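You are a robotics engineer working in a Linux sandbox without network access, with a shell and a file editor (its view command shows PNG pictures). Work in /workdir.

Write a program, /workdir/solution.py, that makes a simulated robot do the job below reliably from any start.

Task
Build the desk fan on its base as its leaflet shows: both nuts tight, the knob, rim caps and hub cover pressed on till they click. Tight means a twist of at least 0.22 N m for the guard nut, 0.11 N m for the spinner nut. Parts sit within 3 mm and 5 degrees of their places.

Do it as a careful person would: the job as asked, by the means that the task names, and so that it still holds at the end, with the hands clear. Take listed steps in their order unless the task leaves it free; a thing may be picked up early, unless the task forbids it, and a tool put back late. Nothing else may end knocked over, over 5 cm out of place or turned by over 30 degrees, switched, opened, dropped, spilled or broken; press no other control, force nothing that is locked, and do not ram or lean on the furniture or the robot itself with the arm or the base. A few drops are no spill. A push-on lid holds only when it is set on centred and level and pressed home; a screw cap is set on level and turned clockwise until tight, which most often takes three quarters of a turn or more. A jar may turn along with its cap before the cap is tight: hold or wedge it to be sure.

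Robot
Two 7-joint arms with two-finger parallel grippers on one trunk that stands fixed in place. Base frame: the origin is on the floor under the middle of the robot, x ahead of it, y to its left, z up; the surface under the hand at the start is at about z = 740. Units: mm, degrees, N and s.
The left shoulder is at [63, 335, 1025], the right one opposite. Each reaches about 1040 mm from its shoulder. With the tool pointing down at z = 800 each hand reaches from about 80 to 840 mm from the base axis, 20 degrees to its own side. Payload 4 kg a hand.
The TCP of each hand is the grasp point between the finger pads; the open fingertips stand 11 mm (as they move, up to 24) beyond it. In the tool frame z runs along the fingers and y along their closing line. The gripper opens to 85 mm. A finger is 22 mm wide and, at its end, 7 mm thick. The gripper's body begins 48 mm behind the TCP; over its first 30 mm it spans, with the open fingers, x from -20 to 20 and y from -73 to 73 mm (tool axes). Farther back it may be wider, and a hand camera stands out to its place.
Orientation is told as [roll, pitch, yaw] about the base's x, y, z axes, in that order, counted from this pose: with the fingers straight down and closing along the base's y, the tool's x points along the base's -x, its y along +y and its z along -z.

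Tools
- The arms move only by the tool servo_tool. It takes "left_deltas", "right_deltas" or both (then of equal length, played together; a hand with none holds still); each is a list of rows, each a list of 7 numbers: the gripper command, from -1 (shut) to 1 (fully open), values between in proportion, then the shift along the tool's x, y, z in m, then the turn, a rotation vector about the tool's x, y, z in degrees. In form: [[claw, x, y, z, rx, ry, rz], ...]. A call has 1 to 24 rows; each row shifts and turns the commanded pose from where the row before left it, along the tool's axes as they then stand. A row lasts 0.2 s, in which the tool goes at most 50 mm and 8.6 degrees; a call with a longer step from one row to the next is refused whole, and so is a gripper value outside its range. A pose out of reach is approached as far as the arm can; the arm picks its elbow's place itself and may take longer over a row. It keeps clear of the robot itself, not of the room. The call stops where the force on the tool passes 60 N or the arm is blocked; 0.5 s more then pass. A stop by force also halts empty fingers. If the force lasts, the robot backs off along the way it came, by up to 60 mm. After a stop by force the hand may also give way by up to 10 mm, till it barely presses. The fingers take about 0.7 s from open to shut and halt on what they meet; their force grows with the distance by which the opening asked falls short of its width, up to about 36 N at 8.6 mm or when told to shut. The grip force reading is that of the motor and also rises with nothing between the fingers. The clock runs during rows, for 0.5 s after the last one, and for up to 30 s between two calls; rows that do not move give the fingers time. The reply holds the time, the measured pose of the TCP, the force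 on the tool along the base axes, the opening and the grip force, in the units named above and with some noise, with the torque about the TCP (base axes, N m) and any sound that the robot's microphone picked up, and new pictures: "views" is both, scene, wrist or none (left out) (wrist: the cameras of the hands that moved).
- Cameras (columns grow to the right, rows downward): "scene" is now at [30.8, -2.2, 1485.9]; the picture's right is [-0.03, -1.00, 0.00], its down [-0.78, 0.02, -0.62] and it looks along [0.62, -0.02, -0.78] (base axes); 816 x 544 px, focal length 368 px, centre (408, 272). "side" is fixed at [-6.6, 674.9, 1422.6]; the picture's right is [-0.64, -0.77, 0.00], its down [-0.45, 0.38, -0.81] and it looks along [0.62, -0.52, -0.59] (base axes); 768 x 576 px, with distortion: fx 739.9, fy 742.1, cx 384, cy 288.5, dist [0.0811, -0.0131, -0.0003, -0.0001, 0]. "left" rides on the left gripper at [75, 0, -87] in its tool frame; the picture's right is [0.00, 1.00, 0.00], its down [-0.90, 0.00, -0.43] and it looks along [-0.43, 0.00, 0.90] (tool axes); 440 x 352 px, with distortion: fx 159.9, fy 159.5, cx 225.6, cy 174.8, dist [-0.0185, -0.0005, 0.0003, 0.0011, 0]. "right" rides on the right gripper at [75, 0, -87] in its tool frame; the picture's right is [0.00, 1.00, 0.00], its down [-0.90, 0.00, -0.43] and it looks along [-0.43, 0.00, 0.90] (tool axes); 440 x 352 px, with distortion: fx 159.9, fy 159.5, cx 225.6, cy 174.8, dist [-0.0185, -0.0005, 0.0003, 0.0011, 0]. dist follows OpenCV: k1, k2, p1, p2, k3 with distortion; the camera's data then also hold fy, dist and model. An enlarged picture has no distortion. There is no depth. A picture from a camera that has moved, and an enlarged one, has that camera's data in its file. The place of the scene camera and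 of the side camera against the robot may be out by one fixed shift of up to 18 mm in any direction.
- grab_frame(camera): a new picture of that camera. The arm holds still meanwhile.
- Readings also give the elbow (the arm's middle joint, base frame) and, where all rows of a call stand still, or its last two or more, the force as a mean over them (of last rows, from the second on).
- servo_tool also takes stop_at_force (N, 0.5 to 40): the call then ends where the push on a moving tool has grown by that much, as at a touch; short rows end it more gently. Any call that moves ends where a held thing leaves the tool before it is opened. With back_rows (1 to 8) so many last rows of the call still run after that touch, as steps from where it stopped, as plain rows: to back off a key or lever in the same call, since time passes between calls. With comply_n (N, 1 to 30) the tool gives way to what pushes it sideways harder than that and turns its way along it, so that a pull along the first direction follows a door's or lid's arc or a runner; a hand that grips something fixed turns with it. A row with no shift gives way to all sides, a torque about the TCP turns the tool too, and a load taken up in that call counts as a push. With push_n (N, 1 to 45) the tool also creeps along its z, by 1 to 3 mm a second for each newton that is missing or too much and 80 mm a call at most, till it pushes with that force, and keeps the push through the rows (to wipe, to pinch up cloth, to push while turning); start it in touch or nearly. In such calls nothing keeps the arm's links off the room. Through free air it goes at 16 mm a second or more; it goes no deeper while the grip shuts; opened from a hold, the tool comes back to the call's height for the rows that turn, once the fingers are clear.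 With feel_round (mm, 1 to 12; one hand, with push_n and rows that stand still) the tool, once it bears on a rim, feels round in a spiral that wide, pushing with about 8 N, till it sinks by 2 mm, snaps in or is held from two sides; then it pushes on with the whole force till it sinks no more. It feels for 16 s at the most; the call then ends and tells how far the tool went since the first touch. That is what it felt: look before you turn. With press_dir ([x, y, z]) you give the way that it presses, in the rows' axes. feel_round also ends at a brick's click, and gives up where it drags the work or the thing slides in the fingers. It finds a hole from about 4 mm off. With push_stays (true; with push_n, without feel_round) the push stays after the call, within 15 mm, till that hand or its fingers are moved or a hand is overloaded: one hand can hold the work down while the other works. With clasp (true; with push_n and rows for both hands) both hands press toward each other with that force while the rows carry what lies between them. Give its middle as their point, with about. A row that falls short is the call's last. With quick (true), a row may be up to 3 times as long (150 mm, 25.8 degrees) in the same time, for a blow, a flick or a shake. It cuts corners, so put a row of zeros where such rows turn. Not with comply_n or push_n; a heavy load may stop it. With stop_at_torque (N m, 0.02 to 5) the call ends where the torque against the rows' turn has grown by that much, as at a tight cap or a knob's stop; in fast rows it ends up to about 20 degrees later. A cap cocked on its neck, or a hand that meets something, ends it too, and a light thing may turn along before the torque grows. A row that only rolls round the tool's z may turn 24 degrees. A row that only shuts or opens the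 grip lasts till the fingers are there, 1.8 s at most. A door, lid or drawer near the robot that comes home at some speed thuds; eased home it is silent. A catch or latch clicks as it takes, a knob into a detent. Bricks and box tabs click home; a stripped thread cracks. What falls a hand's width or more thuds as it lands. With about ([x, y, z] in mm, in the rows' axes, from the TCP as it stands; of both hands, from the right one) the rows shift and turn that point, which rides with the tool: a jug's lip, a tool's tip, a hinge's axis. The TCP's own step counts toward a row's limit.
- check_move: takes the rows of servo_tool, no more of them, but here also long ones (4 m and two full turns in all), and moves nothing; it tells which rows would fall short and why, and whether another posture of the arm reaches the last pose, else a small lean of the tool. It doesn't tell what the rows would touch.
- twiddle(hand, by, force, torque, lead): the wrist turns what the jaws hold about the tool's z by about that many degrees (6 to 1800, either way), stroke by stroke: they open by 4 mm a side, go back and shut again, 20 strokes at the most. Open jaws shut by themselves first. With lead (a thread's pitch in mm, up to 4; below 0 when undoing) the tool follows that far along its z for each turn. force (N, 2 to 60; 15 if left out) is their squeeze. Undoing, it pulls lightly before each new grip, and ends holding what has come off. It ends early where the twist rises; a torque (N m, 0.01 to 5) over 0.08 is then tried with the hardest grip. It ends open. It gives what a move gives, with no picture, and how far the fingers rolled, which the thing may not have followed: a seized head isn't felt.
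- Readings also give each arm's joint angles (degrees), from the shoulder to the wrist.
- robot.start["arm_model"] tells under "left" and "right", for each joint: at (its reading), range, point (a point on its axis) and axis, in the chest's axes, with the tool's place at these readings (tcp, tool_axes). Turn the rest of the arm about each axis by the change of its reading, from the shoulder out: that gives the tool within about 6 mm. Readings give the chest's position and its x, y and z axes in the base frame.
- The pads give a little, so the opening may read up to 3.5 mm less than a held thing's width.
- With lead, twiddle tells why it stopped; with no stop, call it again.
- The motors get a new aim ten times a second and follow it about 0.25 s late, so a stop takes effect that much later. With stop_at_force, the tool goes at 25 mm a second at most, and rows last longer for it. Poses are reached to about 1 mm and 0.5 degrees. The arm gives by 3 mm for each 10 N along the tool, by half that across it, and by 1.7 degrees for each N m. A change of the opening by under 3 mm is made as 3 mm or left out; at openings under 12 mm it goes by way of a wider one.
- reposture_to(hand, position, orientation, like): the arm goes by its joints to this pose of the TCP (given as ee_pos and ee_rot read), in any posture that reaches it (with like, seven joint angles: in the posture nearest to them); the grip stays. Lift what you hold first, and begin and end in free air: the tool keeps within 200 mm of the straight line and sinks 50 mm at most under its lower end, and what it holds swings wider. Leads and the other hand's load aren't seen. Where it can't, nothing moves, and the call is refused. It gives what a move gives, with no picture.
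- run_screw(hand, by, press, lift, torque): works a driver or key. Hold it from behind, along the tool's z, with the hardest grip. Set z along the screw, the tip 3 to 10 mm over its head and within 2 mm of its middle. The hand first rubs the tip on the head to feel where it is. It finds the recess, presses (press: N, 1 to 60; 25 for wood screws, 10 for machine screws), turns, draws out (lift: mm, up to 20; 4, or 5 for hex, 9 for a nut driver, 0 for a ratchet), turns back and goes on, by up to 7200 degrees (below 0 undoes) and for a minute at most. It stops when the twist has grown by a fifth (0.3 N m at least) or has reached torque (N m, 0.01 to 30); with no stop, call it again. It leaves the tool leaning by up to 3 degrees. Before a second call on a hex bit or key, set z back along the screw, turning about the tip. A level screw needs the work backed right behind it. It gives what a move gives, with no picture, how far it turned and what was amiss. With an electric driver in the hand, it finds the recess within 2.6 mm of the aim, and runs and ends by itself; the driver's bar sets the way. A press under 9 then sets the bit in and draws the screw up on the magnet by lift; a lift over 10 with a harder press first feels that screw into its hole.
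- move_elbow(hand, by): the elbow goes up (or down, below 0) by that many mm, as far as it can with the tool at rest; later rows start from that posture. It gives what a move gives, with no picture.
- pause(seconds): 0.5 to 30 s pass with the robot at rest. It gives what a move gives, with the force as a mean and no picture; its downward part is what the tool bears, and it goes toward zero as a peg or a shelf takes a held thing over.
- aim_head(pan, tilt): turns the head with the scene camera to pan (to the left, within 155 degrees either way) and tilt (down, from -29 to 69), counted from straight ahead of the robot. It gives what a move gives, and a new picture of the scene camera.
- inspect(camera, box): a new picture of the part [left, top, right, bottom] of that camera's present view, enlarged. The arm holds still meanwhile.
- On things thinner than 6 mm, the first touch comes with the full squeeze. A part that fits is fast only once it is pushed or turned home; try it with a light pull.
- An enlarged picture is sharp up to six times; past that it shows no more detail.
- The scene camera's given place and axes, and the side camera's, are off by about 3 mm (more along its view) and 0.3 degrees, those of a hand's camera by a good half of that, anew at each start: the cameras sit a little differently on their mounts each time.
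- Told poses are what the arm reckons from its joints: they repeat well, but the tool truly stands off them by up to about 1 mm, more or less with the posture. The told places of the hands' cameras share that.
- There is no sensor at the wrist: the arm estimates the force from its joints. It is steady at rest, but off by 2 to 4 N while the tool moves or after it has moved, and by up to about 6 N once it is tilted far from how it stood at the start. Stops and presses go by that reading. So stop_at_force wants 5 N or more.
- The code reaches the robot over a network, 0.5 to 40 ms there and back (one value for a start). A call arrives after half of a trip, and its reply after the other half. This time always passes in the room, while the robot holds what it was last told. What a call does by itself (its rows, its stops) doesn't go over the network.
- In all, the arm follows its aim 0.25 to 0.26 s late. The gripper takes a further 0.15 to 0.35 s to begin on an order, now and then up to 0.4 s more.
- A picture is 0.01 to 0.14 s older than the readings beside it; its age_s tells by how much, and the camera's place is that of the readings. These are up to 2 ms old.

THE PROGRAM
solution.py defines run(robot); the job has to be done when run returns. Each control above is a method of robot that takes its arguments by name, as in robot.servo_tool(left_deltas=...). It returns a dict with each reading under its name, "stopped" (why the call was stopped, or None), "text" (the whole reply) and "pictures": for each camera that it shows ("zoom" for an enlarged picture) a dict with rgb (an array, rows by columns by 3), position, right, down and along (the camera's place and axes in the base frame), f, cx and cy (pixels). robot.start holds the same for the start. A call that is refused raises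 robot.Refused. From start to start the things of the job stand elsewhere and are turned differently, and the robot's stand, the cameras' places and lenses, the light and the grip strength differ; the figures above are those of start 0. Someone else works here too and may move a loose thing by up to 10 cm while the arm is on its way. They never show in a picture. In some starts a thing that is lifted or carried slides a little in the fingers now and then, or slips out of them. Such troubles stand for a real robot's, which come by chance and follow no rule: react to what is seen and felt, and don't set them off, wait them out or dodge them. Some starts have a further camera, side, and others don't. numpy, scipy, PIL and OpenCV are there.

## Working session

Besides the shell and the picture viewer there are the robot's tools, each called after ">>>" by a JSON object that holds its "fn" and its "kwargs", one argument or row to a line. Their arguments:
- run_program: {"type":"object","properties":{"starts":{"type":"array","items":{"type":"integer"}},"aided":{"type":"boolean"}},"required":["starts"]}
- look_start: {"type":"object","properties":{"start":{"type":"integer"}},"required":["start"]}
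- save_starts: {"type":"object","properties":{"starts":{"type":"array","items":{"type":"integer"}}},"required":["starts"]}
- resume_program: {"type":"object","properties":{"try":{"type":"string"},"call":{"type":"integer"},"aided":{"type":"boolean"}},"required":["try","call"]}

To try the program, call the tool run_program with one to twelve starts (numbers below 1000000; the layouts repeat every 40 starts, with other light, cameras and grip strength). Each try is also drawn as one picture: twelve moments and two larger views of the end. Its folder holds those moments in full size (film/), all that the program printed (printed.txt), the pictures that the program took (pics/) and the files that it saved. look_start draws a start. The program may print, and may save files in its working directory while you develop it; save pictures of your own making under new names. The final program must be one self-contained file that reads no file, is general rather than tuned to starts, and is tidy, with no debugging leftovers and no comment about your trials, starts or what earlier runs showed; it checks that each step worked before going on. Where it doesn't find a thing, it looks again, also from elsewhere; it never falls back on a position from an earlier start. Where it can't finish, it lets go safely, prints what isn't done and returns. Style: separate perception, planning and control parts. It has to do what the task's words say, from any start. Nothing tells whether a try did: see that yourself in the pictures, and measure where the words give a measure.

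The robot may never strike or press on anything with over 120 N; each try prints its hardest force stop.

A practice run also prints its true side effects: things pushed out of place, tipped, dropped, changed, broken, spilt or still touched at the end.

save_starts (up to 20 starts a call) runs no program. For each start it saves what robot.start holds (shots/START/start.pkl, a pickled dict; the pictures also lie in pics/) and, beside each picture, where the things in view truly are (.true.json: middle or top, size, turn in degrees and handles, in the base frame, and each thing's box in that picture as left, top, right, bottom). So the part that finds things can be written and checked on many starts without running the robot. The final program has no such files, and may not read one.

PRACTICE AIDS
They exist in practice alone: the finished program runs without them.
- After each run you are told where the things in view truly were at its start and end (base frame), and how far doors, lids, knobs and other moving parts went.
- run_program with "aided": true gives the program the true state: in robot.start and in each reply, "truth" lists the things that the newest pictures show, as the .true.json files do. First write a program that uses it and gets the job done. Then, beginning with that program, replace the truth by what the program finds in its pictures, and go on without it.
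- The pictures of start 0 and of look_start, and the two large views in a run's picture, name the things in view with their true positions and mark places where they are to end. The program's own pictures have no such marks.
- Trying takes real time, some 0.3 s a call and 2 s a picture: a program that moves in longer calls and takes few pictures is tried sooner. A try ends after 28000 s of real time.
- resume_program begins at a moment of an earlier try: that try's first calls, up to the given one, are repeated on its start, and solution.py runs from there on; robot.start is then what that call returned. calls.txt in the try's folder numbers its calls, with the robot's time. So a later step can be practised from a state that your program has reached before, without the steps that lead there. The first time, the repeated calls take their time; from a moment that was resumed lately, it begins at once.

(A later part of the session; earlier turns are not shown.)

>>> {"fn": "run_program", "kwargs": {
  "starts": [14,9],
  "aided": true
}}

```text
start 14: the program ran to its end; ended at 119 s after 63 calls; force stops 0; side effects: none; picture: runs/035_start14/film.png
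truly, at the start (base frame, mm): desk fan base middle [630.0, 20.0, 818.0], turned -77.0 degrees; pegged fan guard middle [641.0, 235.0, 770.0], turned -90.0 degrees; fan propeller middle [536.0, -199.0, 757.0], turned -83.0 degrees; domed fan guard middle [652.0, -335.0, 767.0], turned -83.0 degrees; guard nut middle [696.0, 375.0, 750.0], turned -90.0 degrees; spinner nut middle [626.0, 375.0, 751.0], turned -90.0 degrees; rim cap middle [509.0, 320.0, 751.0], turned -90.0 degrees; rim cap middle [509.0, 270.0, 751.0], turned -90.0 degrees; rim cap middle [509.0, 220.0, 751.0], turned -90.0 degrees; rim cap middle [509.0, 170.0, 751.0], turned -90.0 degrees; hub cover middle [464.0, -314.0, 753.0], turned 7.0 degrees; fan speed knob middle [526.0, 475.0, 748.0], turned -107.0 degrees; fan nuts tray middle [611.0, 275.0, 745.0], turned -90.0 degrees; fan blade tray middle [601.0, -269.0, 745.0], turned -83.0 degrees
truly, at the end (base frame, mm): desk fan base middle [420.0, -19.0, 818.0], turned -77.0 degrees; pegged fan guard middle [641.0, 235.0, 770.0], turned -90.0 degrees; fan propeller middle [731.0, -415.0, 757.0], turned -124.0 degrees; domed fan guard middle [591.0, -231.0, 796.0], turned -51.0 degrees; guard nut middle [696.0, 375.0, 750.0], turned -90.0 degrees; spinner nut middle [626.0, 375.0, 751.0], turned -90.0 degrees; rim cap middle [509.0, 320.0, 751.0], turned -90.0 degrees; rim cap middle [509.0, 270.0, 751.0], turned -90.0 degrees; rim cap middle [509.0, 220.0, 751.0], turned -90.0 degrees; rim cap middle [509.0, 170.0, 751.0], turned -90.0 degrees; hub cover middle [412.0, -334.0, 804.0], turned 47.0 degrees; fan speed knob middle [526.0, 475.0, 748.0], turned -107.0 degrees; fan blade tray middle [487.0, -212.0, 806.0], turned -43.0 degrees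; stock card middle [90.0, -617.0, 851.0], turned -176.0 degrees
the hub cover is not where it was

start 9: the program ran to its end; ended at 119 s after 66 calls; force stops 0; side effects: none; picture: runs/035_start9/film.png
truly, at the start (base frame, mm): desk fan base middle [741.0, -37.0, 818.0], turned -92.0 degrees; pegged fan guard middle [732.0, 187.0, 770.0], turned -91.0 degrees; fan propeller middle [647.0, -220.0, 757.0], turned -94.0 degrees; domed fan guard middle [735.0, -375.0, 767.0], turned -94.0 degrees; guard nut middle [789.0, 326.0, 750.0], turned -91.0 degrees; spinner nut middle [719.0, 327.0, 751.0], turned -91.0 degrees; rim cap middle [601.0, 274.0, 751.0], turned -91.0 degrees; rim cap middle [600.0, 224.0, 751.0], turned -91.0 degrees; rim cap middle [600.0, 174.0, 751.0], turned -91.0 degrees; rim cap middle [599.0, 124.0, 751.0], turned -91.0 degrees; hub cover middle [601.0, -343.0, 752.0], turned -120.0 degrees; fan speed knob middle [557.0, 446.0, 748.0], turned 80.0 degrees; fan blade tray middle [697.0, -301.0, 745.0], turned -94.0 degrees; fan nuts tray middle [703.0, 228.0, 745.0], turned -91.0 degrees
truly, at the end (base frame, mm): desk fan base middle [470.0, -35.0, 818.0], turned -91.0 degrees; pegged fan guard middle [732.0, 187.0, 770.0], turned -91.0 degrees; fan propeller middle [647.0, -220.0, 757.0], turned -94.0 degrees; domed fan guard middle [735.0, -375.0, 767.0], turned -94.0 degrees; guard nut middle [789.0, 326.0, 750.0], turned -91.0 degrees; spinner nut middle [719.0, 327.0, 751.0], turned -91.0 degrees; rim cap middle [601.0, 274.0, 751.0], turned -91.0 degrees; rim cap middle [600.0, 224.0, 751.0], turned -91.0 degrees; rim cap middle [600.0, 174.0, 751.0], turned -91.0 degrees; rim cap middle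 [599.0, 124.0, 751.0], turned -91.0 degrees; hub cover middle [480.0, -340.0, 748.0], turned -122.0 degrees; fan speed knob middle [557.0, 446.0, 748.0], turned 80.0 degrees; stock card middle [190.0, -667.0, 851.0], turned -176.0 degrees
Trouble: the right arm was stopped: stopped in row 5 (right hand): the held thing left the tool; the commanded
```

```bash
cd /workdir; ls; ls src; wc -l src/*.py
```

```text
__pycache__
bak
mk.sh
pics
runs
shots
solution.py
src
start0
tmp
tr.sh
a_head.py
b_solids.py
c_parts.py
d_fit.py
e_survey.py
f_measure.py
g_plan.py
h_control.py
z_job.py
   92 src/a_head.py
  139 src/b_solids.py
  130 src/c_parts.py
  205 src/d_fit.py
  209 src/e_survey.py
  124 src/f_measure.py
  386 src/g_plan.py
  304 src/h_control.py
  518 src/z_job.py
 2107 total
```

```bash
cd /workdir; cat tr.sh; ls tries 2>/dev/null | tail -20; cat tmp/e33.py
```

```text
#!/bin/bash
# tr.sh RUN_DIR [from-pattern] [lines]: compact trace
sed -n "/${2:-.}/,\$p" /workdir/runs/$1/trace.txt | grep -v "stroke\|servo_tool [a-z]* touch\|  free \|  push " | sed 's/ cpu .*//; s/  */ /g; s/\[ /[/g; s/_locate//; s/ tilt 0.[01] / /' | cut -c1-170 | head -${3:-60}

def run(robot):
    job = Job(robot); link, world = job.link, job.world
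    job.find_base()
    job.persist(lambda again: job.draw_base_near())
    job.watch_fan(job.arms[0])
    world.built += [(KNOB, Pose(SPINDLE + UP * 28.3))]
    thing = world.loose_ones(HUB_COVER)[0]; arm = job.nearest_arm(thing.pose.p)
    try:
        job.fetch(arm, thing, LEAFLET[0])
        job.set_down(arm)
    except Trouble as e: print(e)
    job.free_hands(); job.overview()
```

```bash
cd /workdir; cat src/a_head.py src/b_solids.py src/c_parts.py
```

```text
"""Builds the desk fan on its base, in the order of its leaflet.

Layout: geometry helpers, the shapes of the parts, perception, planning,
control, and the job itself. Lengths are in mm, angles in degrees, forces in N.
"""
import itertools

import cv2
import numpy as np
from scipy import ndimage
from scipy.spatial.transform import Rotation


# ============================================================================
# Geometry
# ============================================================================

UP = np.array([0.0, 0.0, 1.0])
FINGERS_DOWN = np.diag([-1.0, 1.0, -1.0])


def unit(v):
    v = np.asarray(v, float)
    return v / np.maximum(np.linalg.norm(v, axis=-1, keepdims=True), 1e-9)


def turn(rotvec):
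    return Rotation.from_rotvec(np.asarray(rotvec, float), degrees=True).as_matrix()


def rotvec_of(matrix):
    return Rotation.from_matrix(matrix).as_rotvec(degrees=True)


def wrap(angle, period=360.0):
    return (angle + period / 2) % period - period / 2


def heading(angle):
    return np.array([np.cos(np.radians(angle)), np.sin(np.radians(angle)), 0.0])


def bearing(v):
    return float(np.degrees(np.arctan2(v[1], v[0])))


class Pose:
    """A rigid placement: rotation R, then shift p."""

    def __init__(self, p=(0, 0, 0), R=None):
        self.p = np.array(p, float)
        self.R = np.eye(3) if R is None else np.array(R, float)

    @staticmethod
    def level(p, yaw=0.0):
        return Pose(p, turn(UP * yaw))

    def __matmul__(self, other):
        return Pose(self.p + self.R @ other.p, self.R @ other.R)

    def __call__(self, points):
        return np.asarray(points, float) @ self.R.T + self.p

    def inverse(self):
        return Pose(-self.R.T @ self.p, self.R.T)

    def shifted(self, shift):
        return Pose(self.p + shift, self.R)

    def nudged(self, step):
        """Shifted by step[:3] and turned about its own origin by step[3:]."""
        return Pose(self.p + step[:3], turn(step[3:]) @ self.R)

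    @property
    def yaw(self):
        return bearing(self.R[:, 0])

    @property
    def tilt(self):
        return float(np.degrees(np.arccos(np.clip(self.R[2, 2], -1, 1))))


def tool_pose(point, yaw, lean=0.0):
    """Fingers down, turned by yaw, then leant about their closing line."""
    return Pose(point, turn(UP * yaw) @ turn([0, lean, 0]) @ FINGERS_DOWN)


def yaw_and_tilt(tool):
    """Splits the tool's attitude into a yaw and a following turn about a level axis."""
    axis = np.cross(-UP, tool.R[:, 2])
    tilt = unit(axis) * np.degrees(np.arctan2(np.linalg.norm(axis), -tool.R[2, 2]))
    return bearing((turn(-tilt) @ tool.R @ FINGERS_DOWN)[:, 0]), tilt


# ============================================================================
# Shapes. A part is a list of solids in its own frame, z up from its foot.
# A solid gives its outline (points, tangents, outward hints, edge rounding)
# and the distance at which rays enter it.
# ============================================================================

NOTHING, WHITE, NAVY, AZURE, ORANGE, STEEL, HAND = range(7)


def _slab(start, rays, low, high):
    """The stretch of each ray in which one coordinate lies between two bounds."""
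    rays = np.where(np.abs(rays) < 1e-9, 1e-9, rays)
    a, b = (low - start) / rays, (high - start) / rays
    return np.minimum(a, b), np.maximum(a, b)


def _within_radius(start, rays, radius):
    """The stretch of each ray that lies within a radius of the z axis."""
    a = np.maximum((rays[:, :2] ** 2).sum(1), 1e-12)
    b = rays[:, :2] @ start[:2]
    square = b * b - a * (start[:2] @ start[:2] - radius ** 2)
    root = np.sqrt(np.maximum(square, 0))
    return (np.where(square > 0, (-b - root) / a, np.inf),
            np.where(square > 0, (-b + root) / a, -np.inf))


def _ring(radius, spacing):
    count = int(max(12, 2 * np.pi * radius / spacing))
    angles = np.arange(count) * 2 * np.pi / count
    outward = np.stack([np.cos(angles), np.sin(angles), 0 * angles], 1)
    return outward, np.cross(UP, outward)


def _line(a, b, outward, rounding, spacing):
    count = int(max(2, np.linalg.norm(b - a) / spacing))
    points = a + np.outer((np.arange(count) + 0.5) / count, b - a)
    return points, np.tile(unit(b - a), (count, 1)), np.tile(outward, (count, 1)), rounding


class Tube:
    """An upright cylinder, with a bore if it has one. rounding: one value, or top and foot."""

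    def __init__(self, tone, radius, z0, z1, bore=0.0, at=(0, 0), rounding=0.0, sharp=True):
        self.tone, self.radius, self.z0, self.z1 = tone, radius, z0, z1
        self.bore, self.sharp = bore, sharp
        self.top, self.foot = np.broadcast_to(rounding, 2)
        self.at = np.array([at[0], at[1], 0.0])

    def outline(self, eye, spacing):
        low, high = self.z0 + self.foot, self.z1 - self.top
        for z, side, b in ((high, 1, self.top), (low, -1, self.foot)):
            out, along = _ring(self.radius, spacing)
            yield self.at + out * (self.radius - b) + UP * z, along, out + side * UP, b
        if self.bore:
            for z, side in ((self.z1, 1), (self.z0, -1)):
                out, along = _ring(self.bore, spacing)
                yield self.at + out * self.bore + UP * z, along, side * UP - out, 0.0
        to_eye = eye - self.at
        reach = np.hypot(*to_eye[:2])
        if reach > self.radius:
            for side in (1, -1):
                out = heading(bearing(to_eye) + side * np.degrees(np.arccos(self.radius / reach)))
                foot = self.at + out * self.radius
                yield _line(foot + UP * low, foot + UP * high, out, 0.0, spacing)

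    def hit(self, eye, rays):
        start = eye - self.at
        z_in, z_out = _slab(start[2], rays[:, 2], self.z0, self.z1)
        r_in, r_out = _within_radius(start, rays, self.radius)
        near, far = np.maximum(z_in, r_in), np.minimum(z_out, r_out)
        if self.bore:
            b_in, b_out = _within_radius(start, rays, self.bore)
            near = np.where((b_in < near) & (near < b_out), b_out, near)
        return np.where((near < far) & (far > 0), near, np.inf)


class Block:
    """An upright box, turned by yaw."""

    def __init__(self, tone, half, z0, z1, at=(0, 0), yaw=0.0, rounding=0.0, sharp=True):
        self.tone, self.rounding, self.sharp = tone, rounding, sharp
        self.half = np.array([half[0], half[1], (z1 - z0) / 2])
        self.pose = Pose.level([at[0], at[1], (z0 + z1) / 2], yaw)

    def outline(self, eye, spacing):
        half = self.half - self.rounding
        for axis in (0, 1):
            along = np.eye(3)[axis] * half[axis]
            for side in (1, -1):
                for level in (1, -1):
                    out = np.eye(3)[1 - axis] * side + UP * level
                    yield _line(self.pose(out * half - along), self.pose(out * half + along),
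                                self.pose.R @ out, self.rounding, spacing)

    def hit(self, eye, rays):
        near, far = _slab(self.pose.inverse()(eye), rays @ self.pose.R, -self.half, self.half)
        near, far = near.max(1), far.min(1)
        return np.where((near < far) & (far > 0), near, np.inf)


class Wire:
    """A level ring of round wire."""

    def __init__(self, tone, radius, z, gauge):
        self.tone, self.radius, self.z, self.gauge, self.sharp = tone, radius, z, gauge, True
        self.hit = Tube(tone, radius + gauge, z - gauge / 2, z + gauge / 2, radius - gauge).hit

    def outline(self, eye, spacing):
        out, along = _ring(self.radius, spacing)
        for side in (1, -1):
            yield out * self.radius + UP * self.z, along, out * side, self.gauge


class Turned:
    """A solid that is put into another attitude."""

    def __init__(self, solid, pose):
        self.solid, self.pose, self.tone, self.sharp = solid, pose, solid.tone, solid.sharp

    def outline(self, eye, spacing):
        for points, along, out, rounding in self.solid.outline(self.pose.inverse()(eye), spacing):
            yield self.pose(points), along @ self.pose.R.T, out @ self.pose.R.T, rounding

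    def hit(self, eye, rays):
        return self.solid.hit(self.pose.inverse()(eye), rays @ self.pose.R)


def first_hit(eye, rays, things):
    """Distance to, and tone of, the nearest solid along each ray. things: (solids, pose) pairs."""
    depth, tone = np.full(len(rays), np.inf), np.full(len(rays), NOTHING)
    for solids, pose in things:
        start, local = pose.inverse()(eye), rays @ pose.R
        for solid in solids:
            distance = solid.hit(start, local)
            nearer = distance < depth
            depth[nearer], tone[nearer] = distance[nearer], solid.tone
    return depth, tone


class Part:
    """What is known of a part.

    solids: its shape. veil: the space that its fine wires fill. marks: rings by which it is
    spotted from afar (tone, height, inner and outer radius, the share of that tone that rules
    the part out, the share that suits it). period: it looks the same after this turn, 0 if round.
    width: the opening that holds it. tips: the height of the fingertips over its foot.
    holds: where on it the fingers can close; on its axis if None.

    A plug has a socket in its foot. Once dropped it may be lying or inverted; these stances
    are parts of their own, whose upright is the plug.
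    """

    def __init__(self, name, solids, marks, radius, height, width, tips=2.5, period=0.0,
                 veil=(), holds=None):
        self.name, self.solids, self.marks = name, solids, marks
        self.cover = list(solids) + list(veil)
        self.radius, self.height, self.period = radius, height, period
        self.width, self.tips, self.holds = width, tips, holds
        self.tone, self.upright = marks[0][0], self
        self.socket = self.lying = self.inverted = None

    @property
    def fallen(self):
        return self.upright is not self

    def bounds(self, pose, margin=6.0):
        """Points round the part, to frame a picture."""
        return pose([heading(angle) * (self.radius + margin) + UP * z
                     for angle in range(0, 360, 30) for z in (0, self.height)])


def _round_part(name, tone, radius, height, width, bore=0.0, rounding=(1.2, 0.3)):
    outside = (radius + 3, radius + 7, 0.8, 0.35)
    marks = [(tone, height, max(bore + 2, radius - 7), radius - 1.5, 0.45, 0.9),
             (tone, height, *outside), (tone, 0, *outside),
             (tone, height, 0, bore - 5, 0.9, 0.3) if bore else (tone, 2, 0, radius - 3, 0.45, 0.9)]
    solids = [Tube(tone, radius, 0, height, bore, rounding=rounding)]
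    return Part(name, solids, marks, radius, height, width)


def _plug(name, tone, radius, height, width, socket):
    """A plug with its fallen stances. Lying, it has its socket toward +x."""
    plug = _round_part(name, tone, radius, height, width)
    on_side = Turned(plug.solids[0], Pose((height / 2, 0, radius), turn([0, -90, 0])))
    on_top = Turned(plug.solids[0], Pose((0, 0, height), turn([180, 0, 0])))
    plug.lying = Part(name, [on_side], plug.marks, np.hypot(radius, height / 2), 2 * radius, width,
                      tips=max(radius - 7, 2.5), period=180, holds=[Pose(), Pose(R=turn(UP * 180))])
    plug.inverted = Part(name, [on_top], plug.marks, radius, height, width)
    plug.socket, plug.lying.upright, plug.inverted.upright = socket, plug, plug
    return plug


def _veil(radius, z):
    return Tube(NOTHING, radius, z, z + 0.5, sharp=False)


PEG_CIRCLE = 90.0
PEG_ANGLES = (45, 135, 225, 315)
SPINDLE = np.array([105.4, 0.0, 0.0])
PLATE_CORNERS = [(x, y) for x in (-35.3, 97.7) for y in (-31.5, 31.5)]

BASE = Part(
    "base",
    [Block(WHITE, (96.5, 31.5), 0, 28.2, at=(31.2, 0), rounding=1.5),
     Block(WHITE, (66.5, 61.5), 0, 28.2, at=(31.2, 0), rounding=1.5),
     *[Tube(WHITE, 30, 0, 28.2, at=corner, rounding=1.5) for corner in PLATE_CORNERS],
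     Tube(STEEL, 3, 28, 38.5, at=SPINDLE, rounding=2),
     Tube(WHITE, 32.6, 45, 100.3, rounding=2),
     Block(WHITE, (15, 5), 28, 86, at=(0, 43), sharp=False),
     Block(WHITE, (15, 5), 28, 86, at=(0, -43), sharp=False),
     Block(NAVY, (9, 52), 62, 80, sharp=False),
     Block(NAVY, (18.1, 18.1), 100, 101.8, rounding=0.3),
     Tube(NAVY, 13.75, 101.8, 117.6, rounding=1.5),
     Tube(STEEL, 6, 117.6, 121),
     Tube(STEEL, 3, 121, 156.5, rounding=1)],
    [(NAVY, 104, 0, 15, 0.3, 0.9), (WHITE, 100, 26, 31, 0.2, 0.9), (WHITE, 28, 48, 58, 0.2, 0.8)],
    radius=135, height=157, width=27.0, tips=105, period=360)

REAR_GUARD = Part(
    "pegged guard",
    [Tube(NAVY, 81.1, 18, 36, bore=77.9), Wire(NAVY, 47, 2.3, 1), Wire(NAVY, 64, 2.3, 1),
     *[Block(NAVY, (5.75, 30), 0, 4, at=heading(a) * 24.25, yaw=a) for a in (0, 90, 180, 270)],
     *[Block(NAVY, (9, 7.8), 30, 36, at=heading(a) * 89, yaw=a, rounding=0.5) for a in PEG_ANGLES],
     *[Tube(NAVY, 2.9, 36, 51.3, at=heading(a) * PEG_CIRCLE, rounding=2) for a in PEG_ANGLES]],
    [(NAVY, 27, 77, 82, 0.4, 1), (NAVY, 3, 26, 29, 0.3, 1), (NAVY, 36, 104, 112, 0.9, 0.3)],
    radius=98, height=52, width=4.7, tips=21, period=90, veil=[_veil(78, 0)],
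    holds=[Pose.level(heading(a) * 79.4, a + side)
           for a in range(0, 360, 90) for side in (90, -90)])

DOME = Part(
    "domed guard",
    [Tube(WHITE, 81, 0, 16, bore=77.7), Wire(WHITE, 40, 33, 1), Wire(WHITE, 62, 33, 1),
     Tube(WHITE, 21, 32, 34), Tube(WHITE, 14.2, 34, 47, rounding=0.5),
     *[Tube(WHITE, 9.4, 0, 6, 3.5, heading(a) * PEG_CIRCLE, 0.5) for a in PEG_ANGLES]],
    [(WHITE, 14, 77, 81, 0.3, 0.9), (WHITE, 47, 0, 12, 0.4, 1), (WHITE, 8, 106, 114, 0.7, 0.2)],
    radius=100, height=47, width=30.1, tips=36, period=90, veil=[_veil(78, 15), _veil(64, 31)])

PROPELLER = Part(
    "propeller",
    [Tube(AZURE, 18.9, 0, 26, rounding=0.5), Tube(AZURE, 70, 1, 13, sharp=False),
     Tube(NAVY, 3.25, 25.9, 26.1)],
    [(AZURE, 26, 6, 17, 0.3, 1), (AZURE, 8, 40, 62, 0.15, 0.6), (AZURE, 8, 76, 100, 0.4, 0)],
    radius=70, height=26, width=38.1, tips=15.5)
PROPELLER.cover[1] = Tube(NOTHING, 70, 1, 13)    # between its blades, anything may show

GUARD_NUT = _round_part("guard nut", WHITE, 23.3, 12.6, 45.6, bore=14.4, rounding=(0.5, 0))
KNOB = _plug("knob", NAVY, 13.88, 16, 27.6, socket=3.3)
SPINNER = _plug("spinner nut", ORANGE, 12.96, 15, 25.7, socket=3.3)
RIM_CAP = _plug("rim cap", ORANGE, 7.42, 15, 14.9, socket=3.3)
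HUB_COVER = _plug("hub cover", NAVY, 20.97, 17, 41.2, socket=14.5)


def fingertip(opening):
    """How far the fingertips stand beyond the TCP."""
    return float(np.sqrt(57.0 ** 2 - ((opening - 11) / 2) ** 2) - 32.3)


def hand_solids(opening):
    """The gripper in the tool frame as its camera sees it, a little oversize."""
    tip, half = fingertip(opening), opening / 2
    solids = [Block(HAND, (22, 45), -90, -44, sharp=False)]
    for side in (1, -1):
        solids += [
            Block(HAND, (12, 6), tip - 38, tip + 0.7, at=(0, side * (half + 5.3)), sharp=False),
            Block(HAND, (15, 12), tip - 45, tip - 14, at=(0, side * (half + 15)), sharp=False),
            Block(HAND, (21, 35), -80, tip - 40, at=(0, side * (half + 33)), sharp=False)]
    return solids
```

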